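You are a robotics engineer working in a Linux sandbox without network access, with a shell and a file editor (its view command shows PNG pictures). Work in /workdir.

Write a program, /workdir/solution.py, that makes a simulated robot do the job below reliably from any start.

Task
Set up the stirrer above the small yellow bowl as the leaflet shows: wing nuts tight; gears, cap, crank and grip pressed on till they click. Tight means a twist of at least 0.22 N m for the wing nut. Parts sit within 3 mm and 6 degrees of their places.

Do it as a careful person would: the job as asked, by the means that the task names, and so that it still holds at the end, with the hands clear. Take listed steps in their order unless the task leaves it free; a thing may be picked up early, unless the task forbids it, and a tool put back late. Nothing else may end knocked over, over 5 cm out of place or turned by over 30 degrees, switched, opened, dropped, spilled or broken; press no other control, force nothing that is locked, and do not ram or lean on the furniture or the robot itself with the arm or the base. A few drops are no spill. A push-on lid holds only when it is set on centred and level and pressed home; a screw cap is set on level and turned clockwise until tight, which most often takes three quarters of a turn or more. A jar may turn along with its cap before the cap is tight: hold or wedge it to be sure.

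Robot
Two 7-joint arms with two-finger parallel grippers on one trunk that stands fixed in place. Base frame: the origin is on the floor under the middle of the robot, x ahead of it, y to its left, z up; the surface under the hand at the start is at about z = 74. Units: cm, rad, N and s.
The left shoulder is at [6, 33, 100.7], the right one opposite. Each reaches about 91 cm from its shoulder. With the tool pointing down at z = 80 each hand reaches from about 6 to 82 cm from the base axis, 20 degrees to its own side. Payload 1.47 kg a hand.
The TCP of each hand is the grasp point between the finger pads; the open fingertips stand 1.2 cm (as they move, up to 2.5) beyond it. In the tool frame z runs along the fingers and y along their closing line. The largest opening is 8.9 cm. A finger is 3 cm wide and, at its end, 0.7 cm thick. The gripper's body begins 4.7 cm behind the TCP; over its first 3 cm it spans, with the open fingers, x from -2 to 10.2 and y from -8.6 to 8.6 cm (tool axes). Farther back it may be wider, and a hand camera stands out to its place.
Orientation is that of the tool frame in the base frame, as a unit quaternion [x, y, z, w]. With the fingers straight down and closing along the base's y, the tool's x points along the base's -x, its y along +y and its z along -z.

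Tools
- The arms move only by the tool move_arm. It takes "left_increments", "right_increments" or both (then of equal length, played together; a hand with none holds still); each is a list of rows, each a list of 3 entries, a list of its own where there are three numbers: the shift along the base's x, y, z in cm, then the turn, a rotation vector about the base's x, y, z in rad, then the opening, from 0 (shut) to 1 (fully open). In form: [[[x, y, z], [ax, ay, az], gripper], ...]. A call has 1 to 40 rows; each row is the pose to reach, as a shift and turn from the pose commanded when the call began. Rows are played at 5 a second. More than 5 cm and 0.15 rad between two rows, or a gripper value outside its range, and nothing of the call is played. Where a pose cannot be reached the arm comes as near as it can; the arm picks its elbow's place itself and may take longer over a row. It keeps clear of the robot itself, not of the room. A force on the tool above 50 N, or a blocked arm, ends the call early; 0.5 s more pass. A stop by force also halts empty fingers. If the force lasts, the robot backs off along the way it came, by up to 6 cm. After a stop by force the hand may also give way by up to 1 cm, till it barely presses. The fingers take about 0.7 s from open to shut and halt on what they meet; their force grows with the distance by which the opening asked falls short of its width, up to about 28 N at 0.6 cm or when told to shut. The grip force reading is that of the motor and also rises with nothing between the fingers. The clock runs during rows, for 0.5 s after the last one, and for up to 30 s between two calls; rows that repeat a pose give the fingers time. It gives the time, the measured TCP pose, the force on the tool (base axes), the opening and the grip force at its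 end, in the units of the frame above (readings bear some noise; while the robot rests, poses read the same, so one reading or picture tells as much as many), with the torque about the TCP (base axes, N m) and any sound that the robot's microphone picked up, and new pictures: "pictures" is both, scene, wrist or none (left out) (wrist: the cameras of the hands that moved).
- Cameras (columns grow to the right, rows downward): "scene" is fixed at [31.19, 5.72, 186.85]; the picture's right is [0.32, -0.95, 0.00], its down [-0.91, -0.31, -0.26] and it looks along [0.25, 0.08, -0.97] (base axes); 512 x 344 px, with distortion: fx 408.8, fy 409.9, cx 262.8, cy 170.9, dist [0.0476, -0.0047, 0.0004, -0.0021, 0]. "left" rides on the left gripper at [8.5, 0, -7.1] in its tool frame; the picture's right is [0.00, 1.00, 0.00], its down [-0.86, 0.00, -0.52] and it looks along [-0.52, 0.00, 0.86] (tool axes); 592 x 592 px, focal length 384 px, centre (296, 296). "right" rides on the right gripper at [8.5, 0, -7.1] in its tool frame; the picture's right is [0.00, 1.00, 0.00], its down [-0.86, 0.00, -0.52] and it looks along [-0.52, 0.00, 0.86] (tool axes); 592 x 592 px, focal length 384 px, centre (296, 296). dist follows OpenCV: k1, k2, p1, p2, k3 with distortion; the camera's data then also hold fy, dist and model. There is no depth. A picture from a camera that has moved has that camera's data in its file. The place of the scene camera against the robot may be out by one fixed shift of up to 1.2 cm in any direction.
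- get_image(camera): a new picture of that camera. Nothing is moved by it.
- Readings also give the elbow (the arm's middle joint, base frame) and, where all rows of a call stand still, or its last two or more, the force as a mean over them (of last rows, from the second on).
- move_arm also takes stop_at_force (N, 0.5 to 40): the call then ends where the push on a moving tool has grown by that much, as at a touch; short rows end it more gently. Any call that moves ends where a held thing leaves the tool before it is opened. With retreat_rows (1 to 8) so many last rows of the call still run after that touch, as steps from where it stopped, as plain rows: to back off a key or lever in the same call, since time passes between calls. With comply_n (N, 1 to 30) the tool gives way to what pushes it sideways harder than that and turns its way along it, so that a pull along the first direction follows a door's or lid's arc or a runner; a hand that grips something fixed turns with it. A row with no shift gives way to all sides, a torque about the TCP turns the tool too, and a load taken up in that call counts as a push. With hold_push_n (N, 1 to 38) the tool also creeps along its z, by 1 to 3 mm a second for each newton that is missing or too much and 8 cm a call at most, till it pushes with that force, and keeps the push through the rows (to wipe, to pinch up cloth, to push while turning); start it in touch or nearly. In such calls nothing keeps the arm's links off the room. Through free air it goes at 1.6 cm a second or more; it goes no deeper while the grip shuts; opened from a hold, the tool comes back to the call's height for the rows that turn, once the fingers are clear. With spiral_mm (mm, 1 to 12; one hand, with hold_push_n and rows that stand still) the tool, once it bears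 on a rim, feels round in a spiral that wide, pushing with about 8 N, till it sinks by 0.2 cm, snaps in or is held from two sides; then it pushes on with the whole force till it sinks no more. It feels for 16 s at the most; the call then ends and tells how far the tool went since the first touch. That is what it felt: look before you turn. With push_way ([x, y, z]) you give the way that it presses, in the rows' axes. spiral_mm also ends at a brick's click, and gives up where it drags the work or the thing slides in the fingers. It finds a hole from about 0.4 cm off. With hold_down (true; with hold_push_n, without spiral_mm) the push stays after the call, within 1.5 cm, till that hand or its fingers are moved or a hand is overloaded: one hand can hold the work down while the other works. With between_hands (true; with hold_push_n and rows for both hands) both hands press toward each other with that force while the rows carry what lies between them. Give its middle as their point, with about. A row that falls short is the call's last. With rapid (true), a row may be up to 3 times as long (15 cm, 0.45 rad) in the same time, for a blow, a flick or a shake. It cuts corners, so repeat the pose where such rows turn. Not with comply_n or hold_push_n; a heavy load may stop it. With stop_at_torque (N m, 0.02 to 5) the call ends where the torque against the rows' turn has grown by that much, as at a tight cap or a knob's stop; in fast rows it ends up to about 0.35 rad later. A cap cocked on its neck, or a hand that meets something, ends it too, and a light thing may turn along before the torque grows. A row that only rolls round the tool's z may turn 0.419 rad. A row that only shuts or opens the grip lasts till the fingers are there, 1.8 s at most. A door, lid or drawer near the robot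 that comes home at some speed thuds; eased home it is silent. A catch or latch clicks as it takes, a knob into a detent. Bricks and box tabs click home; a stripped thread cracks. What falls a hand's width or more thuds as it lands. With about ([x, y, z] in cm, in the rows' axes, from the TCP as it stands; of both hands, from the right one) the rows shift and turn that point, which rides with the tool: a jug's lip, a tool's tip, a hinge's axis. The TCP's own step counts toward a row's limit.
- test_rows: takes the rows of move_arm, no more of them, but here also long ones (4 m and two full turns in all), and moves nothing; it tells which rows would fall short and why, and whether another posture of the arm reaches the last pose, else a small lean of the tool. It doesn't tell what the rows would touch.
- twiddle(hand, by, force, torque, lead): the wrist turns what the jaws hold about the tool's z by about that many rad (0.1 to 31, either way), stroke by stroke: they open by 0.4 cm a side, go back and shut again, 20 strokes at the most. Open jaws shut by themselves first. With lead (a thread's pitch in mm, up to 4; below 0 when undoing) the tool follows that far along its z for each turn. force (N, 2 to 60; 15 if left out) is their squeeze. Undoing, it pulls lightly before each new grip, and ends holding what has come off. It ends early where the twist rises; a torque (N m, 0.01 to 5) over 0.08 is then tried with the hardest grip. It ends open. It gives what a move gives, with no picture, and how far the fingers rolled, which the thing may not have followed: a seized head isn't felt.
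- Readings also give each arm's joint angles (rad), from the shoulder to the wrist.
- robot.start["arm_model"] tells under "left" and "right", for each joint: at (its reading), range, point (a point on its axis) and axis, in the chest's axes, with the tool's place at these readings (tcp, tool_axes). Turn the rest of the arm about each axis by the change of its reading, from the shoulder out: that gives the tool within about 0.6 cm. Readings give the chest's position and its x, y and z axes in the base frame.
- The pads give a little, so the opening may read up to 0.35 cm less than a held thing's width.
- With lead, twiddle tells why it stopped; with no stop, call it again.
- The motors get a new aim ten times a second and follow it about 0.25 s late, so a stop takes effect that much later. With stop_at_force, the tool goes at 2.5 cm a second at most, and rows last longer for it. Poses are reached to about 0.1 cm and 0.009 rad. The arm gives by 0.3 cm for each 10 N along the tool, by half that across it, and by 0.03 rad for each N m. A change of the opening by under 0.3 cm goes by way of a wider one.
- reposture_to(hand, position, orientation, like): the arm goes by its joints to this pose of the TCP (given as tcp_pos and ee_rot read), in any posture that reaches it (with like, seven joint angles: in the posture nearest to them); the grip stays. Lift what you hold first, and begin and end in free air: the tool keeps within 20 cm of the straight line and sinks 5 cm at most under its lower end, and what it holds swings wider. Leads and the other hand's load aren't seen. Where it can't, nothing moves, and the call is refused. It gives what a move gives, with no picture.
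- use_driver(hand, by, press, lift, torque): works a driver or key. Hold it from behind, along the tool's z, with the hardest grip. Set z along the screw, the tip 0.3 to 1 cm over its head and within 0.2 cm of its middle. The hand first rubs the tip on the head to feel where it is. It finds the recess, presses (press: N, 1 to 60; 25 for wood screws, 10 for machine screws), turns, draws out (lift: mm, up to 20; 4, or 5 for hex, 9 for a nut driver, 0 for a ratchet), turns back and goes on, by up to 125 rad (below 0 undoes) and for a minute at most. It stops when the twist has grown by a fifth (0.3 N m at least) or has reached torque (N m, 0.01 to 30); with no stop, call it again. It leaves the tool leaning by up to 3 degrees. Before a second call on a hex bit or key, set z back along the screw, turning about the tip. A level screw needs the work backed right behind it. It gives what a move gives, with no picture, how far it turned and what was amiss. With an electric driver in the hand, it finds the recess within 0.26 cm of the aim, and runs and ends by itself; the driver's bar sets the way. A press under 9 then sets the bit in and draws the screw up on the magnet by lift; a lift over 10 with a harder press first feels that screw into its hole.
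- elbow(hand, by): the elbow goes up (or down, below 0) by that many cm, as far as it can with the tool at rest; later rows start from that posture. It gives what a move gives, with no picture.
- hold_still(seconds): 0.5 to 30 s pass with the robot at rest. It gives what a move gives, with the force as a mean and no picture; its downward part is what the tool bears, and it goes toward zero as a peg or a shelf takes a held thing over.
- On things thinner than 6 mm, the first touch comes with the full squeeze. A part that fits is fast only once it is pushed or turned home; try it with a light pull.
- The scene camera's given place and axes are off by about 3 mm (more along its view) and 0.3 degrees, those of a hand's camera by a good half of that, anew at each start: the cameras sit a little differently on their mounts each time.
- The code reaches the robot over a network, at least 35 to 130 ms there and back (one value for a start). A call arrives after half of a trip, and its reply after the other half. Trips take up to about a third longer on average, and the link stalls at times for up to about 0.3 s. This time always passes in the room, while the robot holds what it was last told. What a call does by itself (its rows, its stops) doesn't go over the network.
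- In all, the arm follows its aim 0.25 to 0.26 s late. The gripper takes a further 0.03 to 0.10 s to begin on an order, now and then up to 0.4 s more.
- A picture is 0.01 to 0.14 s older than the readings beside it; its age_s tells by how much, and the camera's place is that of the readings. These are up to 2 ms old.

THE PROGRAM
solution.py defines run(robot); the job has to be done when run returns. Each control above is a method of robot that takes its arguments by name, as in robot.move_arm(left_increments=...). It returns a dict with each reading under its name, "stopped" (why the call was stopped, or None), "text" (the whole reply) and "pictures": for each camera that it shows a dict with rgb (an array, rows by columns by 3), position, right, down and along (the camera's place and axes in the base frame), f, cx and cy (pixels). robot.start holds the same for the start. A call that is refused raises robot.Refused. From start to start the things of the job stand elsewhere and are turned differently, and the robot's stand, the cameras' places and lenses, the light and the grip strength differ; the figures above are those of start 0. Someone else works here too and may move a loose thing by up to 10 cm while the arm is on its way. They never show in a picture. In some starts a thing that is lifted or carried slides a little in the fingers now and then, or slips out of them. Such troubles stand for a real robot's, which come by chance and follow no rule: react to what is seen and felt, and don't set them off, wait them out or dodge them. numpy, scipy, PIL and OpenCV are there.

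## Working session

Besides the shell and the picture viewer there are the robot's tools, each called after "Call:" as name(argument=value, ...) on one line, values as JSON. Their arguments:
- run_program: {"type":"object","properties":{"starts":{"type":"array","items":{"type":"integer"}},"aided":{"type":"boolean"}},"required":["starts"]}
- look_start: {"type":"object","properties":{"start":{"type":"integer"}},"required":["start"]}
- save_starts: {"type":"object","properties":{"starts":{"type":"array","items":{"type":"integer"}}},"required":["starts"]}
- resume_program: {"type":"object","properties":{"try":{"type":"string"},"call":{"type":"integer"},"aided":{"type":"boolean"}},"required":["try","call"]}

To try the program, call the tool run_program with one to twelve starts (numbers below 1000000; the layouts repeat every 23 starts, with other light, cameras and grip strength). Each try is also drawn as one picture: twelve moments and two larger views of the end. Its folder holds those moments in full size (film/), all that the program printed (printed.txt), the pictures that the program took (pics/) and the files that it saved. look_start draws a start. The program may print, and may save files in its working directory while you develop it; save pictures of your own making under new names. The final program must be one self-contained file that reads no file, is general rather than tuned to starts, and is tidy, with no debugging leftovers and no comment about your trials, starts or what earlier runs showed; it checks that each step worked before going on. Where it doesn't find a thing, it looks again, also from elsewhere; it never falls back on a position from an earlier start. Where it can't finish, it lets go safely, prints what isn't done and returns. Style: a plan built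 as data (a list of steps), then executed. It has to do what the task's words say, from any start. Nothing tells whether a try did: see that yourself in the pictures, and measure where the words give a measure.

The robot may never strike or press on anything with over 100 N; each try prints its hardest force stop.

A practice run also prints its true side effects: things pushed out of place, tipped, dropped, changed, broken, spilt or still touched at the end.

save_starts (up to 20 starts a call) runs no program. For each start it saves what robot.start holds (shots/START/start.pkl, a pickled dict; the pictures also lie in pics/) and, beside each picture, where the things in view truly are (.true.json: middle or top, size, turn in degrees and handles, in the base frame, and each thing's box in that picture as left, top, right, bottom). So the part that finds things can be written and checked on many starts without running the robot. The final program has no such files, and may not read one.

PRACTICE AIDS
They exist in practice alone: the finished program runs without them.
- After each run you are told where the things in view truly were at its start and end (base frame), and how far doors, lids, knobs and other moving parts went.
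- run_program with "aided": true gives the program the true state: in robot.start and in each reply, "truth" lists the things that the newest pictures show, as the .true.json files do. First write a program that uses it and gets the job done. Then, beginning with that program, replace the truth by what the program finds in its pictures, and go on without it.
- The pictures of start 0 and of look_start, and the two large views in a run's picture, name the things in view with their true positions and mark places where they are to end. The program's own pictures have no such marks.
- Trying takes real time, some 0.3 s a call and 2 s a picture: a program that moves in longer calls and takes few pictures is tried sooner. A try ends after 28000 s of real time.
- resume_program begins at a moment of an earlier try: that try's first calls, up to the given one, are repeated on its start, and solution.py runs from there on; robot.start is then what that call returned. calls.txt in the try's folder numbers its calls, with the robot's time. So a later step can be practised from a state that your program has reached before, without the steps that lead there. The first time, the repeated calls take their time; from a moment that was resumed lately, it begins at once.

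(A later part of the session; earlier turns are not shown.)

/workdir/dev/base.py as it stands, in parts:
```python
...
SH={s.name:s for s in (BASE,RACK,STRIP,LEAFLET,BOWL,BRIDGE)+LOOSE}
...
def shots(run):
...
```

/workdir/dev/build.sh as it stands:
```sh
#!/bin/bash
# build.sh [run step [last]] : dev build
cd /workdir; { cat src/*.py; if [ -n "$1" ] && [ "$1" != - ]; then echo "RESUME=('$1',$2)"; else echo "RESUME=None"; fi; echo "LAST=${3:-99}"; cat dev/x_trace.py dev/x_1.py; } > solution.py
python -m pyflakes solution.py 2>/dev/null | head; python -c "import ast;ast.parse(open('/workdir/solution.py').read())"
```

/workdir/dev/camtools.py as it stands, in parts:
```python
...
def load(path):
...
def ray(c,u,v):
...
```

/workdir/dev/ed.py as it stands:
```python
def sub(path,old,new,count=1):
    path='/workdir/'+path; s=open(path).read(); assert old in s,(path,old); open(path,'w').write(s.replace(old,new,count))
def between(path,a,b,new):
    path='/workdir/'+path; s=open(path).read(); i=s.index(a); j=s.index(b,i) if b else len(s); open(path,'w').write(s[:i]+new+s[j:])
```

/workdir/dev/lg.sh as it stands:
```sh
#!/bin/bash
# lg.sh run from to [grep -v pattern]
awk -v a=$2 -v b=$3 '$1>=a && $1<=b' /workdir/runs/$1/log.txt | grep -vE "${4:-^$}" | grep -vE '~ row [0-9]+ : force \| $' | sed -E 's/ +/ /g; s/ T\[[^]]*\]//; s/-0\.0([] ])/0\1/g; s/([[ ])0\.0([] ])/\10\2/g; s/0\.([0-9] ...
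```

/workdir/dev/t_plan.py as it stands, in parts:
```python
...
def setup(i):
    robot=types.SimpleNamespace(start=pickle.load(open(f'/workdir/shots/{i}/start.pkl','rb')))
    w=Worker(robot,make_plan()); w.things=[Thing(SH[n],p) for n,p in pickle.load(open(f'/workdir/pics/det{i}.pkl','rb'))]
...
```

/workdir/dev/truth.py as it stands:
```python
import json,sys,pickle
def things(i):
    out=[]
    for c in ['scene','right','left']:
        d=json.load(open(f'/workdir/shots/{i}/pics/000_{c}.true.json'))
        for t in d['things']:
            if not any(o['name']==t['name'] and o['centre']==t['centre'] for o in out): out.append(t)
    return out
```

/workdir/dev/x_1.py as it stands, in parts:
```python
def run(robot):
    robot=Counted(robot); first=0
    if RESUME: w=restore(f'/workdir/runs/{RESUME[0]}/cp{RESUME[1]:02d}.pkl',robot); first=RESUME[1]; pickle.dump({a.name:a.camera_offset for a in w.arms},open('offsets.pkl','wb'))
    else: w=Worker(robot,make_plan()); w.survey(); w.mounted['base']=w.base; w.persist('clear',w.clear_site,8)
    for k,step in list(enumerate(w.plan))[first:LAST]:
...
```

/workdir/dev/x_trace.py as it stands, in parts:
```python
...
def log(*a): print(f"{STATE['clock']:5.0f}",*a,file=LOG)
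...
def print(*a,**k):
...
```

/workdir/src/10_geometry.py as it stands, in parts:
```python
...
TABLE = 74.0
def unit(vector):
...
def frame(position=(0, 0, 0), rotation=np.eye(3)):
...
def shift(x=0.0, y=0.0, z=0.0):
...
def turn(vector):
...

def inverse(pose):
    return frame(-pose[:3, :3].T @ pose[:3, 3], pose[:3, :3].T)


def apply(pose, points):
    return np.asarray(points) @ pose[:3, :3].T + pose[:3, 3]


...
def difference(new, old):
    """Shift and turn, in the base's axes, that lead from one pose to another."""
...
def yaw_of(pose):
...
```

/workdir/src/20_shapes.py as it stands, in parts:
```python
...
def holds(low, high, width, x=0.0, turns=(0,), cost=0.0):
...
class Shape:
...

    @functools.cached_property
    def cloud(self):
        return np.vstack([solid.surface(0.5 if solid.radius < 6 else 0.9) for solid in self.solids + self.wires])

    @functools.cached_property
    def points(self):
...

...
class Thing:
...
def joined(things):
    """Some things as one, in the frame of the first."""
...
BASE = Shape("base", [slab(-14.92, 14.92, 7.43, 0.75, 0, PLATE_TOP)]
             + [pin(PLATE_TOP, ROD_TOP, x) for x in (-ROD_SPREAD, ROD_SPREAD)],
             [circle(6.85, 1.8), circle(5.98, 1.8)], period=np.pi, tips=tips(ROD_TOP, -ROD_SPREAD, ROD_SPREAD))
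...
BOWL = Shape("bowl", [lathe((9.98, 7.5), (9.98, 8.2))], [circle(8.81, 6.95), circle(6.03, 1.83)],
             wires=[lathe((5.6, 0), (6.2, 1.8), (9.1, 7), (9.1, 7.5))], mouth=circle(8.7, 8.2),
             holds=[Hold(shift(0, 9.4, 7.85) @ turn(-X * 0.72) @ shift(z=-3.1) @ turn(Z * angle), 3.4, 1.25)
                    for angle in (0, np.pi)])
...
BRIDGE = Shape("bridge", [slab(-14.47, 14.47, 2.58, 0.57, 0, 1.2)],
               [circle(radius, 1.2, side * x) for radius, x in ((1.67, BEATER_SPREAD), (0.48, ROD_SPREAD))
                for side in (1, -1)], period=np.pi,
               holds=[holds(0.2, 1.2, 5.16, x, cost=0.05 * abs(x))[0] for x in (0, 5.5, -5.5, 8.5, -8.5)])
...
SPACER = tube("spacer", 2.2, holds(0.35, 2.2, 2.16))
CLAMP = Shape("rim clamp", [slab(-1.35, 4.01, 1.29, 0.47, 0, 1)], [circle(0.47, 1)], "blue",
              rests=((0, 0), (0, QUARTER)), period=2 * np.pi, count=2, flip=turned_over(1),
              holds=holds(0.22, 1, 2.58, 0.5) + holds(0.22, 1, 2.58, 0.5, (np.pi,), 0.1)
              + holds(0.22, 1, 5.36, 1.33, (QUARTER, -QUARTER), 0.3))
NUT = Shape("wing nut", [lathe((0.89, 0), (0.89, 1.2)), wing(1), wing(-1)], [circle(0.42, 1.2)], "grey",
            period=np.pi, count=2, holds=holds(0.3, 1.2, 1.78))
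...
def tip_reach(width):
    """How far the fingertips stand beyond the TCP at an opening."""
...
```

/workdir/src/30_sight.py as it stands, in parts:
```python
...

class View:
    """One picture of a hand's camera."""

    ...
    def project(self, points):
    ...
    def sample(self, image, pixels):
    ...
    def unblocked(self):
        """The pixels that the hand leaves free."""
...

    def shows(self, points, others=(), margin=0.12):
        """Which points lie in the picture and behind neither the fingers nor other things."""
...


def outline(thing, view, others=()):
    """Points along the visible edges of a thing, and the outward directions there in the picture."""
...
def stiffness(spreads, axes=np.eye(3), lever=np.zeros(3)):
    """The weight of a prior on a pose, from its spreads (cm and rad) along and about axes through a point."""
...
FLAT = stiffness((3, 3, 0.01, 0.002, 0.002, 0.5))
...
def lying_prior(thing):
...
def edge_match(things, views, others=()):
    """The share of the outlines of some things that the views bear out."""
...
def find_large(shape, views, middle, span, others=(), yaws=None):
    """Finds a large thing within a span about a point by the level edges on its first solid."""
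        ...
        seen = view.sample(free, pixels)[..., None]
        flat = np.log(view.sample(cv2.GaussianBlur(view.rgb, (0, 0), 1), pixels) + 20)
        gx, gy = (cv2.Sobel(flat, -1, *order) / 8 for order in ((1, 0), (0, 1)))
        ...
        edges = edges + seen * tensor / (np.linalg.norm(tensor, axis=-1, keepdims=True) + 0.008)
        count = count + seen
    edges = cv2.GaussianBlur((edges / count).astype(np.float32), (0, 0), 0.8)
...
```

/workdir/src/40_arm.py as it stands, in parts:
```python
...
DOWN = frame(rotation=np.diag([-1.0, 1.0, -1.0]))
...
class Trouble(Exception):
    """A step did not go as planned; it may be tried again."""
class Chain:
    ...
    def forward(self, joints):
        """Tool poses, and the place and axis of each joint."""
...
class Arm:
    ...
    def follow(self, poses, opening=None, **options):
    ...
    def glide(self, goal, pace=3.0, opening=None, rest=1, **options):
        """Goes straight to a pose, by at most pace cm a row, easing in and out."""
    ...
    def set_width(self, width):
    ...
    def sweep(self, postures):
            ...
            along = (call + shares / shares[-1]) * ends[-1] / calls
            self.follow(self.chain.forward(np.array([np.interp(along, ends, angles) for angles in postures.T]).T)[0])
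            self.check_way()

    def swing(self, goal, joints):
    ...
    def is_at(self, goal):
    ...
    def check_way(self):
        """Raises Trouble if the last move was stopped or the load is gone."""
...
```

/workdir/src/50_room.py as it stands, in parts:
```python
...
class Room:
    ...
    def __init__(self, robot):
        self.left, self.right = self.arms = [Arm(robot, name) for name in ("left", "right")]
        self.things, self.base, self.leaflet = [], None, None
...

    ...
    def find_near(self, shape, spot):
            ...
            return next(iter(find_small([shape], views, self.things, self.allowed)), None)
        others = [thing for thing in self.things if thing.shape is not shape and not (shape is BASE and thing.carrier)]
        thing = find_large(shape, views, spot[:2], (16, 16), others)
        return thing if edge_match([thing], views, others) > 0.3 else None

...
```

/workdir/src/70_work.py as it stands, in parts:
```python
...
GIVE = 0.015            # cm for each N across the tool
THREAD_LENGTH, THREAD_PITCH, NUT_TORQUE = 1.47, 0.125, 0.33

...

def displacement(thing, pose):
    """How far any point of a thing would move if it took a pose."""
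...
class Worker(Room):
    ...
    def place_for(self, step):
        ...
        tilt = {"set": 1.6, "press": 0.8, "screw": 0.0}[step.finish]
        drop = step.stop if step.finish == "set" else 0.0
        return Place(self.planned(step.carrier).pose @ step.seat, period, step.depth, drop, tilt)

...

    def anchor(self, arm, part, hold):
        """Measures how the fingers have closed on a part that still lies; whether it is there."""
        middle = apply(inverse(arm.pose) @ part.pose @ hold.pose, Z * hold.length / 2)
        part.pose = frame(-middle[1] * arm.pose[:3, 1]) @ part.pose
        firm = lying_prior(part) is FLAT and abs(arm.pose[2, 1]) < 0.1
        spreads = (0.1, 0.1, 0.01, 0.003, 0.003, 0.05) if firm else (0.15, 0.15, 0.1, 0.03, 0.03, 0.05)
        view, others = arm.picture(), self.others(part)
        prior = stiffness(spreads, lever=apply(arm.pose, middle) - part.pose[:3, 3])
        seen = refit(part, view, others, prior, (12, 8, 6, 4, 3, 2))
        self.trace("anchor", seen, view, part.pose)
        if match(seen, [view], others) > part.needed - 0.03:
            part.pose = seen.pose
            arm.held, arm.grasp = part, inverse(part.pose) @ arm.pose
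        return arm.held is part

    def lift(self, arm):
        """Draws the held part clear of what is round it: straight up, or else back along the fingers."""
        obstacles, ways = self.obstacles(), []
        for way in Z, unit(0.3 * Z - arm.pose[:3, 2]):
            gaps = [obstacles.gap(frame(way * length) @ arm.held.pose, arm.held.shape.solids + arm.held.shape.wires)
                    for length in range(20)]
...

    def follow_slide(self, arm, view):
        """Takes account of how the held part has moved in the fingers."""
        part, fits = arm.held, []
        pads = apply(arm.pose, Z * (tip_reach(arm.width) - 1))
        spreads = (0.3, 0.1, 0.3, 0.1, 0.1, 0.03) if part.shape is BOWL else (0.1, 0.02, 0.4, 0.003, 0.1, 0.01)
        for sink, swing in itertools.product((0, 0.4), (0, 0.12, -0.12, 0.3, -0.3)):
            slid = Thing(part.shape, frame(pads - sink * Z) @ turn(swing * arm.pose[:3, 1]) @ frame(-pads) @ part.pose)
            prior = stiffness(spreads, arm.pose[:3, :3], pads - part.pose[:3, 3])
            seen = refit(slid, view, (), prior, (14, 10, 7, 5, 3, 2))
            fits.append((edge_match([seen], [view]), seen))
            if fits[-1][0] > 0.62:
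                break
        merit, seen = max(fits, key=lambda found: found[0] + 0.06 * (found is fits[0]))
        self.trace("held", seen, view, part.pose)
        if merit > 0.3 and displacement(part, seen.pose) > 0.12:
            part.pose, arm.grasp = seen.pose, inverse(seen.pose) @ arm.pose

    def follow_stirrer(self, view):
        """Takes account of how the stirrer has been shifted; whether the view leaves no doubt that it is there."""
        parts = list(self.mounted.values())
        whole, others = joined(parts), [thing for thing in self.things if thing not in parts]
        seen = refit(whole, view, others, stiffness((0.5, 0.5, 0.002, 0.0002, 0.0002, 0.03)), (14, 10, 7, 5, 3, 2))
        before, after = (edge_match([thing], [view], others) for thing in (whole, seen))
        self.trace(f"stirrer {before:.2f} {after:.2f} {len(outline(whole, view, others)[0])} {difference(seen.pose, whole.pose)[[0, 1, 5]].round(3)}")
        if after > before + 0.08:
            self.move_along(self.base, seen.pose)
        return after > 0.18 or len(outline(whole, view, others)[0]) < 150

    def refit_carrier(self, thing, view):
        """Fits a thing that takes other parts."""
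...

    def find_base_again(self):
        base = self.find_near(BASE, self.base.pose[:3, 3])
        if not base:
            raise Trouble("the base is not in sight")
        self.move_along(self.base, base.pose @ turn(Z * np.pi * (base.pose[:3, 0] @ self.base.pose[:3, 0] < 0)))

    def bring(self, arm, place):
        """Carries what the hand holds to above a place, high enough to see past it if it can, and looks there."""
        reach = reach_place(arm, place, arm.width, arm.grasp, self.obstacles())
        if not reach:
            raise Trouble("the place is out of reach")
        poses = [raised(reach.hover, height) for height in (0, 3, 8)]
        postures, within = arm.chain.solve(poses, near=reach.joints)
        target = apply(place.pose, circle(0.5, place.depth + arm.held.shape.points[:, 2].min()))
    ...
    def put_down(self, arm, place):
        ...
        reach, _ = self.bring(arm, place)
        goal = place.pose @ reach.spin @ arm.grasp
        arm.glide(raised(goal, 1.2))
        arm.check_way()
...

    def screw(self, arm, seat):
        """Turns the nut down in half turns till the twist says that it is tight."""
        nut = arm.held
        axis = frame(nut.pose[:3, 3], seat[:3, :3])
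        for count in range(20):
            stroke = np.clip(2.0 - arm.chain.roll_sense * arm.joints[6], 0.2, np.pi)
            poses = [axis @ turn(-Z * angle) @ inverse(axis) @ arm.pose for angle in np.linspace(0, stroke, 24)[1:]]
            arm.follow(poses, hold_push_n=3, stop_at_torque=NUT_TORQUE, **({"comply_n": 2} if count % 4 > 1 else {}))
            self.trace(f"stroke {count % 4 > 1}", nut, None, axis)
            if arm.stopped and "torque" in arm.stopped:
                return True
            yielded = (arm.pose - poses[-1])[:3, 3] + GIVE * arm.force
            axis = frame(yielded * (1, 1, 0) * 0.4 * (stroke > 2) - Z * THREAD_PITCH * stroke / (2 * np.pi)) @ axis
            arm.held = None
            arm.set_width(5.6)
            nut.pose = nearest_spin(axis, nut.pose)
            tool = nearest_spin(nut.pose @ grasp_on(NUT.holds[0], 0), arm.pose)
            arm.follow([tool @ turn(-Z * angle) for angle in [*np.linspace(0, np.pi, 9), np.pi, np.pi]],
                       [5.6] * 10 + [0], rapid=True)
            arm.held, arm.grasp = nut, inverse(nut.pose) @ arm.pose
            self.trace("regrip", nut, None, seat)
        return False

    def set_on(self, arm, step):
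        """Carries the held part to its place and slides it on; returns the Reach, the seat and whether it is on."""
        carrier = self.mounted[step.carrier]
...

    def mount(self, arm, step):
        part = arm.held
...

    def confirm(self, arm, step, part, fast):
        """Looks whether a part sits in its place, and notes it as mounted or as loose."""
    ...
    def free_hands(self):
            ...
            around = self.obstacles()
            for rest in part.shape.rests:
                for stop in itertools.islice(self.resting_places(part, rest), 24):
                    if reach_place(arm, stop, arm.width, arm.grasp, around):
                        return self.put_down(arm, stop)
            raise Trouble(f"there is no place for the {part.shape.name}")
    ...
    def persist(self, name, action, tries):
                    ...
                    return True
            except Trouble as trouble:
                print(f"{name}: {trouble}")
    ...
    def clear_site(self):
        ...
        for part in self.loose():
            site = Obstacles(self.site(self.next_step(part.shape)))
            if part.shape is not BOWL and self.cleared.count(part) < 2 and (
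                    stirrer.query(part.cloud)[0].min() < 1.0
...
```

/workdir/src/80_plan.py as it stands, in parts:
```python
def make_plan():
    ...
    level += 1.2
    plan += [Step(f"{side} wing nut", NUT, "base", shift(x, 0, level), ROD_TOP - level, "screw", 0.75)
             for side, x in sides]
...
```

```bash
cd /workdir; cp -r src src_old3; PYTHONPATH=dev python - <<'E'
from ed import *
sub('src/20_shapes.py','shift(0, 9.4, 7.85) @ turn(-X * 0.72) @ shift(z=-3.1)','shift(0, 9.41, 7.77) @ turn(-X * 0.625) @ shift(z=-3.1)')
sub('src/30_sight.py','''    def shows(self''','''    @functools.cached_property
    def edges(self):
        return cv2.GaussianBlur(edge_field(self.rgb) * self.unblocked[..., None], (0, 0), 1.5)

    def shows(self''')
sub('src/30_sight.py','''class View:''','''def edge_field(rgb):
    """The directions of a picture's edges, as vectors at twice their angle; a clear edge has length 1."""
    logs = np.log(rgb + 20)
    gx, gy = (cv2.Sobel(logs, -1, *order) / 8 for order in ((1, 0), (0, 1)))
    tensor = np.dstack([(gx * gx - gy * gy).sum(-1), 2 * (gx * gy).sum(-1)])
    return tensor / (np.linalg.norm(tensor, axis=-1, keepdims=True) + 0.008)


class View:''')
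between('src/30_sight.py','        flat = np.log(view.sample(cv2.Gauss','        count = count + seen','''        edges = edges + seen * edge_field(view.sample(cv2.GaussianBlur(view.rgb, (0, 0), 1), pixels))
''')
sub('src/70_work.py','''def displacement(''','''def moves_about(point, ways, *amounts):
    """All moves made up of some amounts along some ways; a way is a shift and a turn about the point."""
    steps = np.array(list(itertools.product(*amounts))) @ np.array(ways)
    moves = np.tile(np.eye(4), (len(steps), 1, 1))
    moves[:, :3, :3] = Rotation.from_rotvec(steps[:, 3:]).as_matrix()
    moves[:, :3, 3] = steps[:, :3] + point - moves[:, :3, :3] @ point
    return moves


def locate(thing, view, others, prior, moves):
    """Fits a thing from where it is thought to be and from the likeliest of some moves; returns its match and it."""
    others = [other for other in others if other is not thing]
    points, normals = outline(thing, view, others)
    starts = [thing.pose]
    if len(points) > 30:
        pixels = view.project(np.einsum("mij,nj->mni", moves[:, :3, :3], points) + moves[:, None, :3, 3])
        doubled = np.c_[normals[:, 0] ** 2 - normals[:, 1] ** 2, 2 * normals.prod(1)]
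        scores = (view.sample(view.edges, pixels) * doubled).sum((1, 2))
        for _ in range(3):
            best = scores.argmax()
            starts.append(moves[best] @ thing.pose)
            scores[np.linalg.norm(pixels - pixels[best], axis=2).mean(1) < 5] = -np.inf
    fits = [refit(Thing(thing.shape, start), view, others, prior, (6, 4, 3, 2, 2)) for start in starts]
    merits = [edge_match([seen], [view], others) for seen in fits]
    best = int(np.argmax(np.add(merits, 0.06 * np.eye(len(fits))[0])))
    return merits[best], fits[best]


def displacement(''')
between('src/70_work.py','    def anchor(self','    def lift(self','''    def anchor(self, arm, part, hold):
        """Measures how the fingers have closed on a part that still lies; whether it is there."""
        middle = apply(inverse(arm.pose) @ part.pose @ hold.pose, Z * hold.length / 2)
        part.pose = frame(-middle[1] * arm.pose[:3, 1]) @ part.pose
        view, others, pads = arm.picture(), self.others(part), apply(arm.pose, middle)
        firm = lying_prior(part) is FLAT and part.shape is not BOWL
        spreads = (0.1, 0.1, 0.01, 0.003, 0.003, 0.05) if firm else (0.15, 0.15, 0.1, 0.03, 0.03, 0.05)
        span = np.linspace(-1, 1, 11)
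        if part.shape is BOWL:
            moves = moves_about(pads, in_hand_ways(arm.pose)[1:], 0.5 * span, 0.1 * span, 0.1 * span)
        else:
            moves = moves_about(pads, np.eye(6)[[0, 1, 5]], 0.3 * span, 0.3 * span, 0.15 * span * bool(part.shape.period))
        merit, seen = locate(part, view, others, stiffness(spreads, lever=pads - part.pose[:3, 3]), moves)
        self.trace("anchor", seen, view, part.pose)
        if merit > min(part.needed - 0.1, 0.33):
            part.pose = seen.pose
            arm.held, arm.grasp = part, inverse(part.pose) @ arm.pose
        return arm.held is part

''')
sub('src/70_work.py','''def locate(''','''def in_hand_ways(tool):
    """Shifts along a tool's x and z, and turns about its x and y."""
    return np.kron(np.eye(2), tool[:3, :3].T)[[0, 2, 3, 4]]


def locate(''')
between('src/70_work.py','    def follow_slide(self','    def refit_carrier(self','''    def follow_slide(self, arm, view):
        """Takes account of how the held part has moved in the fingers."""
        part, rim = arm.held, arm.held.shape is BOWL
        pads, span = apply(arm.pose, Z * (tip_reach(arm.width) - 1)), np.linspace(-1, 1, 9)
        spreads = (0.3, 0.1, 0.3, 0.1, 0.1, 0.03) if rim else (0.1, 0.02, 0.3, 0.003, 0.1, 0.01)
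        ways = in_hand_ways(arm.pose)
        ways[0] = np.r_[-Z, 0, 0, 0]
        moves = moves_about(pads, ways, np.arange(0, 0.9, 0.1), (-0.3, 0, 0.3) if rim else (0,),
                            0.1 * span if rim else (0,), np.arange(-0.4, 0.41, 0.025))
        merit, seen = locate(part, view, (), stiffness(spreads, arm.pose[:3, :3], pads - part.pose[:3, 3]), moves)
        self.trace("held", seen, view, part.pose)
        if merit > 0.3 and displacement(part, seen.pose) > 0.12:
            part.pose, arm.grasp = seen.pose, inverse(seen.pose) @ arm.pose

    def follow_stirrer(self, view):
        """Takes account of how the stirrer has been shifted; whether the view leaves no doubt that it is there."""
        parts = list(self.mounted.values())
        whole, others = joined(parts), [thing for thing in self.things if thing not in parts]
        whole.pose = raised(whole.pose, TABLE - whole.pose[2, 3])
        span = np.linspace(-1, 1, 15)
        moves = moves_about(whole.pose[:3, 3], np.eye(6)[[0, 1, 5]], 1.4 * span, 1.4 * span, 0.1 * span)
        merit, seen = locate(whole, view, others, stiffness((0.15, 0.15, 0.08, 0.0002, 0.0002, 0.01)), moves)
        self.trace(f"stirrer {merit:.2f} {len(outline(whole, view, others)[0])} {difference(seen.pose, self.base.pose)[[0, 1, 2, 5]].round(2)}")
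        if merit > 0.25:
            self.move_along(self.base, seen.pose)
        return merit > 0.2 or len(outline(whole, view, others)[0]) < 150

''')
between('src/70_work.py','    def find_base_again(self','    def bring(self','''    def find_base_again(self):
        """Looks for the stirrer round where it stood."""
        before = self.base.pose
        views = self.two_looks(before[:3, 3])
        if not views or all(map(self.follow_stirrer, views)):
            return
        others = [thing for thing in self.things if thing not in self.mounted.values()]
        pose = find_large(BASE, views, before[:2, 3], (14, 14), others).pose
        self.move_along(self.base, pose @ turn(Z * np.pi * (pose[:3, 0] @ before[:3, 0] < 0)))
        if not all(map(self.follow_stirrer, views)):
            self.move_along(self.base, before)

''')
sub('src/70_work.py','''        goal = place.pose @ reach.spin @ arm.grasp
''','''        goal = raised(place.pose @ reach.spin @ arm.grasp, place.drop)
''')
sub('src/70_work.py','''        drop = step.stop if step.finish == "set" else 0.0
''','''        drop = 0.0 if step.finish == "press" else step.stop
''')
between('src/70_work.py','    def screw(self','    def set_on(','''    def screw(self, arm, seat):
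        """Turns the nut down in half turns, about the axis that the hand feels, till the twist says that it is tight."""
        nut, height = arm.held, THREAD_START
        axis = frame(np.r_[nut.pose[:2, 3], seat[2, 3]], seat[:3, :3])
        for count in range(22):
            stroke = np.clip(2.0 - arm.chain.roll_sense * arm.joints[6], 0.2, np.pi)
            poses = [axis @ turn(-Z * angle) @ inverse(axis) @ arm.pose for angle in np.linspace(0, stroke, 24)[1:]]
            arm.follow(poses, hold_push_n=3, stop_at_torque=NUT_TORQUE, **({"comply_n": 2} if count % 4 > 1 else {}))
            self.trace(f"stroke {count % 4 > 1} {(axis - seat)[:2, 3].round(2)}", nut, None, axis)
            if arm.stopped and "torque" in arm.stopped:
                return True
            yielded = (arm.pose - poses[-1])[:3, 3] + GIVE * arm.force
            axis = frame(yielded * (0.4, 0.4, 0) * (stroke > 2)) @ axis
            height = max(height - THREAD_PITCH * stroke / (2 * np.pi), 0)
            arm.held = None
            arm.set_width(5.6)
            nut.pose = nearest_spin(raised(axis, height), nut.pose)
            tool = nearest_spin(nut.pose @ grasp_on(NUT.holds[0], 0), arm.pose)
            arm.follow([tool @ turn(-Z * angle) for angle in [*np.linspace(0, np.pi, 9), np.pi, np.pi]],
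                       [5.6] * 10 + [0], rapid=True)
            arm.held, arm.grasp = nut, inverse(nut.pose) @ arm.pose
            self.trace("regrip", nut, None, axis)
        return False

''')
sub('src/70_work.py','THREAD_LENGTH, THREAD_PITCH, NUT_TORQUE = 1.47, 0.125, 0.33','THREAD_LENGTH, THREAD_START, THREAD_PITCH, NUT_TORQUE = 1.47, 0.75, 0.125, 0.33')
sub('src/80_plan.py','"screw", 0.75)','"screw", 0.9)')
between('src/70_work.py','    def mount(self','    def confirm(','''    def draw_off(self, arm, step, seat):
        """Lifts the held part off its place again; whether it comes."""
        arm.glide(raised(arm.pose, seat[2, 3] + step.depth + 1.5 - arm.held.pose[2, 3]), pace=0.5, stop_at_force=7)
        return not arm.stopped

    def mount(self, arm, step):
        part = arm.held
        for _ in range(2):
            reach, seat, on = self.set_on(arm, step)
            if on or arm.slipped or not self.draw_off(arm, step, seat):
                break
            arm.shunned.append(reach.pose)
        else:
            raise Trouble(f"the {step.name} does not go on")
        fast = step.finish == "set" or not arm.slipped and {"press": self.press, "screw": self.screw}[step.finish](arm, seat)
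        self.let_go(arm, reach.opening, max(step.depth - 2, 3))
        self.confirm(arm, step, part, fast)

''')
sub('src/70_work.py','''            for rest in part.shape.rests:
                for stop in itertools.islice(self.resting_places(part, rest), 24):
                    if reach_place(arm, stop, arm.width, arm.grasp, around):
''','''            for drop, rest in itertools.product((0, 0.6, 1.5), part.shape.rests):
                for stop in itertools.islice(self.resting_places(part, rest), 16):
                    stop.drop = drop
                    if reach_place(arm, stop, arm.width, arm.grasp, around):
''')
sub('src/70_work.py','''            except Trouble as trouble:''','''            except (Trouble, self.robot.Refused) as trouble:''')
sub('src/50_room.py','''        self.left, self.right = self.arms =''','''        self.robot = robot
        self.left, self.right = self.arms =''')
sub('src/40_arm.py','''            self.follow(self.chain.forward(np.array([np.interp(along, ends, angles) for angles in postures.T]).T)[0])
            self.check_way()
''','''            poses = self.chain.forward(np.array([np.interp(along, ends, angles) for angles in postures.T]).T)[0]
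            self.follow(poses)
            self.check_way()
            if not self.is_at(poses[-1]):
                return
''')
sub('src/50_room.py','''        others = [thing for thing in self.things if thing.shape is not shape and not (shape is BASE and thing.carrier)]
        thing = find_large(shape, views, spot[:2], (16, 16), others)
        return thing if edge_match([thing], views, others) > 0.3 else None''','''        thing = find_large(shape, views, spot[:2], (16, 16), self.things)
        return thing if edge_match([thing], views, self.things) > 0.3 else None''')
sub('dev/x_1.py','''    else: w=Worker(robot,make_plan()); w.survey()''','''    else: w=Worker(robot,dev_plan(robot)); w.survey()''')
sub('dev/x_1.py','''def run(robot):''','''def layout(robot):
    P={i:pickle.load(open(f'/workdir/dev/pos.pkl','rb'))[i] for i in range(23)}
    return min(P,key=lambda i:np.linalg.norm(np.subtract(P[i],robot.start['left_tcp_pos']+robot.start['right_tcp_pos'])))
def dev_plan(robot):
    plan=make_plan()
    if SHORT and layout(robot) in SHORT:
        plan=[s for s in plan if s.shape not in(BOWL,CLAMP,NUT)]
        for s in plan:
            if s.shape in(SPACER,BRIDGE): s.seat=shift(z=-1)@s.seat; s.depth+=1
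    return plan
def run(robot):''')
sub('dev/build.sh','echo "LAST=${3:-99}";','echo "LAST=${3:-99}; SHORT=[$SHORT]";')
sub('src/70_work.py','''            site = Obstacles(self.site(self.next_step(part.shape)))
''','''            if not self.next_step(part.shape):
                continue
            site = Obstacles(self.site(self.next_step(part.shape)))
''')
import pickle
pickle.dump({i:(lambda s:list(s['left_tcp_pos'])+list(s['right_tcp_pos']))(pickle.load(open(f'/workdir/shots/{i}/start.pkl','rb'))) for i in range(23)},open('/workdir/dev/pos.pkl','wb'))
E
export OMP_NUM_THREADS=1 OPENBLAS_NUM_THREADS=1; cat > dev/t_loc.py <<'E'
exec(open('/workdir/dev/base.py').read())
import time
print(grasp_on(BOWL.holds[0],0)[:3,3])
for run,ns in (('014_start16',(8,16,37,42,43)),('014_start18',(6,13,38,39)),('014_start8',(39,40)),('014_start19',(48,49))):
  S,_=shots(run)
  for n in ns:
    s=[s for s in S if s['n']==n][-1]; v=s['view']; v.arm.camera_error=s['err']
    T=[Thing(SH[a],p) for a,p in s['things']]; base=T[0]
    parts=[t for t in T if np.linalg.norm((t.pose-base.pose)[:2,3])<14 and (t is base or t.pose[2,3]>75.3) and t.pose[2,3]<88.5 and t.shape is not NUT]
    w=Worker.__new__(Worker); w.things=T; w.base=base; w.mounted={k:t for k,t in enumerate(parts)}; w.trace=lambda m:print(run[4:],n,m,end=' ')
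    t0=time.time(); w.follow_stirrer(v); print('%.1f s'%(time.time()-t0))
for i in (4,7,19):
  S,_=shots(f'014_start{i}')
  for s in S:
    if s['shape']=='bowl' and s['tag']=='anchor':
        v=s['view']; v.arm.camera_error=s['err']; tool=s['tool']; pads=tool[:3,3]; span=np.linspace(-1,1,11)
        t=Thing(BOWL,frame(pads)@turn(tool[:3,0]*0)@frame(-pads)@s['before'])
        m,r=locate(t,v,[],stiffness((0.15, 0.15, 0.1, 0.03, 0.03, 0.05),lever=pads-t.pose[:3,3]),moves_about(pads, in_hand_ways(tool)[1:], 0.5 * span, 0.1 * span, 0.1 * span))
        g=inverse(r.pose)@tool; q=unit(g[:3,3]*(1,1,0)); print('m%.2f r%.1f z%.1f t%.2f'%(m,g[:3,3]@q,g[2,3],math.atan2(-g[:3,2]@q,-g[2,2])),end=' | ')
E
python dev/t_loc.py
```

```text
[0.    9.058 7.282]
start16 8 stirrer 0.60 527 [-0.01  0.   -0.02  0.  ] 0.7 s
start16 16 stirrer 0.71 415 [-0.02  0.01 -0.05  0.  ] 0.5 s
start16 37 stirrer 0.75 505 [-0.   -0.07  0.12 -0.  ] 0.8 s
start16 42 stirrer 0.43 385 [-0.04  0.06  0.3  -0.  ] 0.7 s
start16 43 stirrer 0.22 231 [-0.09  0.04 -0.14 -0.  ] 0.6 s
start18 6 stirrer 0.44 496 [ 0.04  0.05 -0.1   0.  ] 0.6 s
start18 13 stirrer 0.61 146 [ 0.01  0.01  0.02 -0.  ] 0.3 s
start18 38 stirrer 0.58 258 [0.03 0.05 0.26 0.  ] 0.6 s
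start18 39 stirrer 0.23 449 [ 0.06  0.74  0.27 -0.  ] 0.7 s
start8 39 stirrer 0.59 301 [-0.14 -0.13 -0.4   0.  ] 0.6 s
start8 40 stirrer 0.13 226 [-0.2  -0.4  -0.02  0.01] 0.6 s
start19 48 stirrer 0.66 326 [-0.1  -0.12 -0.16  0.  ] 0.6 s
start19 49 stirrer 0.65 249 [-0.11  0.04 -0.37  0.  ] 0.6 s
m0.54 r9.0 z7.6 t0.61 | m0.77 r9.1 z7.3 t0.62 | m0.56 r9.0 z7.5 t0.61 | m0.56 r9.1 z7.5 t0.61 | m0.61 r9.1 z7.4 t0.62 | m0.70 r9.1 z7.2 t0.62 | m0.56 r8.9 z7.2 t0.63 | m0.72 r9.0 z7.2 t0.63 | m0.58 r8.9 z7.2 t0.63 | m0.75 r9.0 z7.2 t0.63 | m0.56 r8.9 z7.3 t0.61 | m0.53 r9.1 z7.6 t0.60 | m0.70 r9.1 z7.3 t0.63 | m0.62 r8.8 z7.0 t0.63 | m0.52 r9.1 z7.6 t0.61 | m0.76 r9.1 z7.3 t0.63 | 
```

```bash
cd /workdir; export OMP_NUM_THREADS=1 OPENBLAS_NUM_THREADS=1; cat > dev/m12.py <<'E'
exec(open('/workdir/dev/base.py').read())
run=sys.argv[1]; S,_=shots(run); seen=set(); out=[]
clock={int(m.group(2)):int(m.group(1)) for m in re.finditer(r'^ *(\d+) .*#(\d+)$',open(f'/workdir/runs/{run}/log.txt').read(),re.M)}
first={}
for s in S:
    if s['n'] in seen or s['tag'] not in ('held','mounted'): continue
    seen.add(s['n']); v=s['view']; v.arm.camera_error=s['err']
    T=[Thing(SH[a],p) for a,p in s['things']]; base=T[0]
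    parts=[t for t in T if np.linalg.norm((t.pose-base.pose)[:2,3])<14 and (t is base or t.pose[2,3]>75.3) and t.pose[2,3]<88.5 and t.shape is not NUT and np.linalg.norm(t.pose[:3,3]-s['thing'].pose[:3,3])>.5]
    W=joined(parts); O=[t for t in T if t not in parts]; n=len(outline(W,v,O)[0])
    if n<200: continue
    R=[]; ray=unit(v.pose[:3,3]-s['tool'][:3,3]+Z*8); ray/=ray[2]
    for dz in (-.4,-.2,0,.2,.4):
        r=refit(Thing(W.shape,frame(ray*dz)@W.pose),v,O,stiffness((.5,.5,.5,.0002,.0002,.01)),(6,4,3,2,2)); R.append((edge_match([r],[v],O),r))
    m,r=max(R,key=lambda x:x[0]); out.append('%d%s t%d m%.2f z%+.2f w%.0f y%.1f'%(s['n'],s['hand'][0],clock[s['n']],m,r.pose[2,3]-74,s['width'],yaw_of(s['tool']@DOWN)))
print(run,' | '.join(out))
E
python dev/m12.py 014_start8 & python dev/m12.py 014_start19; wait; python dev/m12.py 014_start16 & python dev/m12.py 014_start22; wait
```

```text
014_start8 7l t114 m0.62 z+0.10 w1 y-2.6 | 8l t123 m0.75 z+0.03 w9 y-2.6 | 11l t140 m0.79 z+0.16 w2 y2.1 | 12l t157 m0.63 z+0.04 w9 y2.1 | 19l t220 m0.62 z+0.04 w3 y-1.6 | 20l t247 m0.63 z-0.05 w9 y-1.6 | 23r t264 m0.67 z-0.01 w3 y1.6 | 24r t280 m0.66 z-0.10 w9 y1.6 | 27l t298 m0.70 z-0.06 w2 y2.9 | 28l t311 m0.71 z-0.06 w9 y2.9 | 31l t325 m0.66 z-0.03 w2 y2.4 | 32l t337 m0.62 z+0.02 w9 y2.4 | 36l t373 m0.58 z-0.22 w9 y1.6 | 39l t389 m0.60 z-0.42 w2 y2.9 | 40l t529 m0.05 z+0.14 w9 y1.9
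014_start19 16l t212 m0.60 z+0.05 w1 y2.1 | 17l t221 m0.62 z+0.05 w9 y2.1 | 20l t240 m0.63 z+0.03 w2 y-1.8 | 21l t255 m0.59 z-0.04 w9 y-1.8 | 24l t268 m0.60 z+0.02 w2 y1.8 | 25l t291 m0.64 z-0.03 w9 y1.8 | 28l t306 m0.61 z+0.05 w3 y-1.6 | 29l t322 m0.60 z-0.08 w9 y-1.6 | 36l t366 m0.63 z-0.11 w2 y-2.4 | 37l t382 m0.61 z-0.03 w9 y-2.4 | 40r t398 m0.63 z-0.09 w2 y-2.4 | 48l t466 m0.67 z-0.20 w2 y3.1 | 49l t610 m0.70 z-0.48 w9 y2.2 | 52r t626 m0.20 z-1.10 w2 y-1.8 | 56l t663 m0.07 z-0.53 w2 y2.6 | 62l t719 m0.08 z-0.61 w2 y1.8 | 66l t756 m0.09 z+0.28 w2 y1.5 | 70l t791 m0.10 z-0.64 w2 y1.5 | 74l t827 m0.10 z+0.37 w2 y1.5
014_start16 7l t116 m0.64 z+0.10 w1 y2.3 | 8l t126 m0.70 z+0.05 w9 y2.3 | 15r t186 m0.68 z-0.10 w2 y1.8 | 16r t207 m0.65 z-0.10 w9 y1.8 | 19l t235 m0.63 z+0.04 w3 y-1.6 | 20l t248 m0.59 z-0.03 w9 y-1.6 | 27l t299 m0.73 z-0.11 w2 y-2.9 | 28l t321 m0.72 z-0.08 w9 y-2.9 | 32r t356 m0.75 z-0.01 w2 y-0.8 | 42l t458 m0.57 z+0.47 w2 y-1.6 | 43l t607 m0.27 z-0.34 w9 y2.5 | 46r t624 m0.20 z-0.20 w2 y-2.4
014_start22 11l t157 m0.55 z+0.07 w1 y2.6 | 12l t167 m0.66 z+0.03 w9 y2.6 | 20l t229 m0.58 z-0.04 w9 y1.9 | 27r t273 m0.70 z-0.02 w3 y1.6 | 28r t295 m0.63 z-0.02 w9 y1.6 | 31l t312 m0.68 z-0.10 w2 y2.9 | 32l t324 m0.67 z-0.07 w9 y2.9 | 35l t338 m0.68 z-0.07 w2 y2.6 | 36l t364 m0.65 z-0.02 w9 y2.6 | 39l t380 m0.63 z-0.03 w5 y-1.6 | 40l t397 m0.54 z-0.10 w9 y-1.6 | 48l t459 m0.71 z-0.04 w2 y1.0 | 49l t599 m0.25 z+0.13 w9 y-3.0 | 52r t616 m0.16 z+0.56 w2 y-2.6
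```

```bash
cd /workdir; export OMP_NUM_THREADS=1 OPENBLAS_NUM_THREADS=1; dev/lg.sh 014_start19 605 670 | cut -c1-100; python dev/all.py 014_start19 1.0 49 52 56
```

```text
 607 ~ row 16 : the torque grew by the amount asked | 
 607 stroke wing nut d[-.06 -.06 .08][-.3 .3 -55.3] w 1.68 F[-.1 .6 -.1] j7 -.93
 610 stirrer .28 .33 247 [-.026 .037 .005]
 610 mounted wing nut d[-.01 .01 .01][.1 0 1.8] edge .32 col .48 #49
 610 carrier tips d[-.01 .02 .00][0 0 0] edge .44 #49
 610 == cp09 call 341 right wing nut
 610 route .2 wing nut right True hold 0 cost .11 steep .00 open 3.8 at [5.4 -21.1 74.0]
 616 hover wing nut d[-.06 -.02 .00][0 0 -.7] edge .65 col .63 #50
 622 closed wing nut w 1.79 F[-.3 -.1 -.1] j7 -1.53
 622 anchor wing nut d[.01 -.02 .00][0 .0 .1] edge .61 col .39 #51
 626 held wing nut d[.01 .10 .02][1.4 -.3 .2] edge .70 col .47 #52
 626 stirrer .05 .17 228 [ .191 .399 -.029]
 632 search 21 
 632 !! the base is not in sight
 638 held wing nut d[.00 .10 .03][1.4 0 .1] edge .71 col .36 #53
 641 down wing nut d[.09 .06 -.01][.2 -.4 .1] w 1.79 F[-1.5 -.3 1.3] j7 -.99
 645 route .1 wing nut left True hold 0 cost .09 steep .00 open 3.8 at [32.0 -15.0 74.0]
 652 hover wing nut d[.12 .09 .00][0 0 .2] edge .69 col .66 #54
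 658 closed wing nut w 1.81 F[-.1 .3 .3] j7 -.47
 658 anchor wing nut d[.04 .03 .00][0 0 0] edge .61 col .45 #55
 663 held wing nut d[.05 -.04 -.14][-.7 -.9 .1] edge .73 col .59 #56
 663 stirrer .03 .06 407 [-.231 -.048 -.008]
 669 search 21 
 669 !! the base is not in sight
```

View /workdir/pics/a.png

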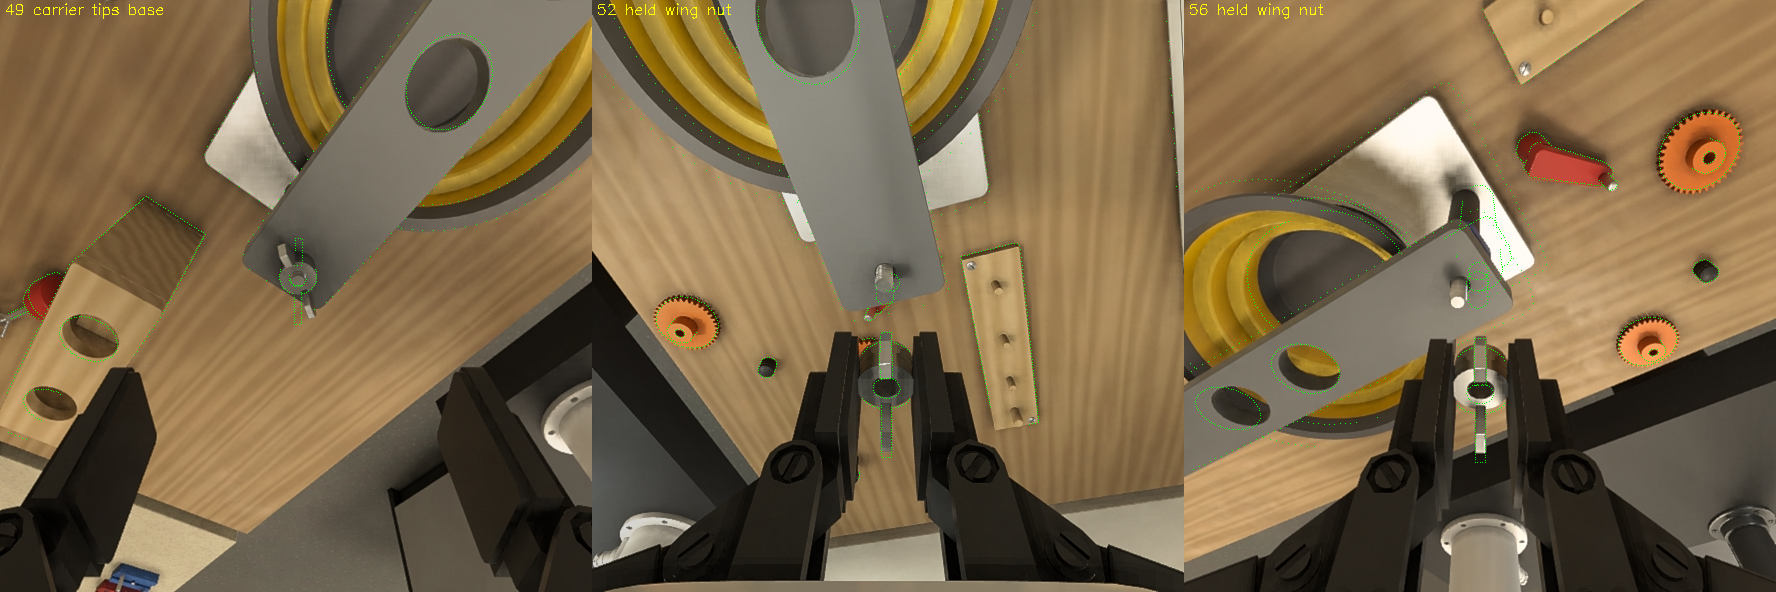

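```bash
cd /workdir; export OMP_NUM_THREADS=1 OPENBLAS_NUM_THREADS=1; cat > /tmp/a.py <<'E'
exec(open('/workdir/dev/base.py').read())
from truth import things
for i in (19,16,8):
  S,_=shots(f'014_start{i}'); print([(t['centre'],t['yaw']) for t in things(i) if t['name']=='stirrer base']); last=None
  for s in S:
    p=s['things'][0][1]; q=(round(p[0,3],1),round(p[1,3],1),round(np.degrees(yaw_of(p))))
    if q!=last and s['n']<60: print(s['n'],*q,end=' | ')
    last=q
  print()
E
python /tmp/a.py; python - <<'E'
import cv2,numpy as np
ims=[cv2.imread(f'/workdir/runs/014_start{i}/film.png')[600:,:640] for i in (19,16,8)]
cv2.imwrite('/workdir/pics/a.png',np.hstack(ims))
E
```

```text
[([50.0, 20.0, 81.7], -90.0)]
1 50.0 20.0 90 | 16 49.9 20.0 90 | 17 50.0 20.1 91 | 20 49.9 20.0 90 | 21 50.0 20.1 90 | 22 50.0 20.0 90 | 29 50.0 20.1 90 | 30 50.0 20.0 90 | 33 50.0 20.1 90 | 34 50.0 20.0 90 | 36 50.0 20.1 90 | 38 50.0 20.0 90 | 40 50.1 20.1 90 | 41 50.0 20.0 90 | 44 50.0 20.1 90 | 49 50.0 20.0 90 | 53 50.2 20.4 88 | 
[([51.6, 27.1, 81.7], 89.0)]
1 51.6 27.1 89 | 8 51.5 27.2 89 | 11 51.6 27.2 89 | 13 51.6 27.1 89 | 24 51.6 27.0 89 | 27 51.6 27.2 89 | 28 51.5 27.1 89 | 32 51.6 27.0 89 | 34 51.5 27.1 89 | 36 51.6 27.0 89 | 37 51.6 27.1 89 | 43 51.7 27.1 89 | 44 51.7 27.0 89 | 46 51.5 27.1 90 | 
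[([44.7, 14.3, 81.7], -90.0)]
1 44.6 14.3 90 | 12 44.6 14.4 90 | 13 44.6 14.3 90 | 15 44.6 14.2 90 | 16 44.6 14.3 90 | 20 44.7 14.3 90 | 25 44.6 14.3 90 | 27 44.6 14.4 90 | 29 44.6 14.3 90 | 40 44.9 14.1 92 | 41 44.8 14.1 92 | 
```

View /workdir/pics/a.png

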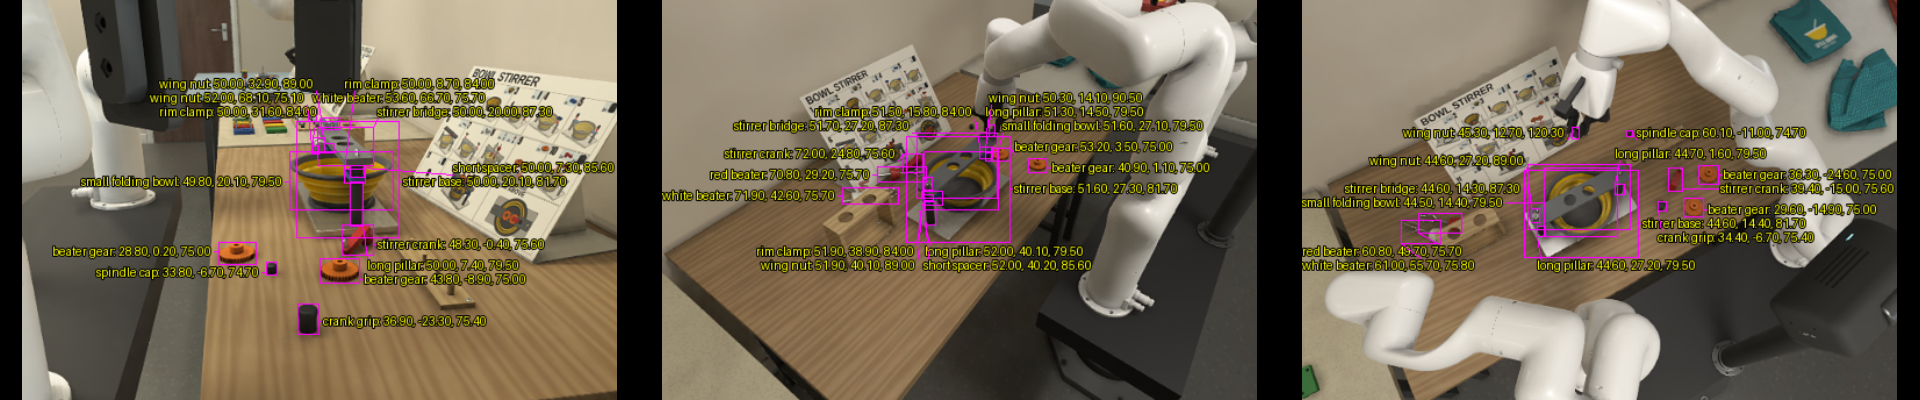

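```bash
cd /workdir; export OMP_NUM_THREADS=1 OPENBLAS_NUM_THREADS=1; python - <<'E'
import pickle,numpy as np
for i in (19,16,8,18):
    S=pickle.load(open(f'/workdir/runs/014_start{i}/shots.pkl','rb'))
    print(i,[(n,np.linalg.svd([s for s in S if s['n']==n][0]['things'][0][1][:3,:3])[1].round(3).tolist()) for n in (28,38,42,49) if any(s['n']==n for s in S)])
E
PYTHONPATH=dev python - <<'E'
from ed import *
between('src/10_geometry.py','def inverse(pose)','def apply(','''def inverse(pose):
    return np.linalg.inv(pose)


''')
sub('src/70_work.py','''        whole.pose = raised(whole.pose, TABLE - whole.pose[2, 3])
''','')
sub('src/70_work.py','stiffness((0.15, 0.15, 0.08, 0.0002, 0.0002, 0.01))','stiffness((0.15, 0.15, 0.002, 0.0002, 0.0002, 0.01))')
E
SHORT=4,7,15,18,19,22 dev/build.sh
```

```text
19 [(28, [1.0, 1.0, 1.0]), (38, [1.0, 1.0, 1.0]), (42, [1.0, 1.0, 1.0]), (49, [1.01, 1.007, 1.002])]
16 [(28, [1.0, 1.0, 1.0]), (38, [0.996, 0.994, 0.993]), (42, [0.996, 0.994, 0.993]), (49, [0.749, 0.637, 0.589])]
8 [(28, [1.0, 1.0, 1.0]), (38, [1.007, 1.006, 1.006]), (42, [1.199, 1.19, 1.163])]
18 [(28, [1.0, 1.0, 1.0]), (38, [0.999, 0.998, 0.998]), (42, [0.985, 0.952, 0.942]), (49, [0.985, 0.952, 0.942])]
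```

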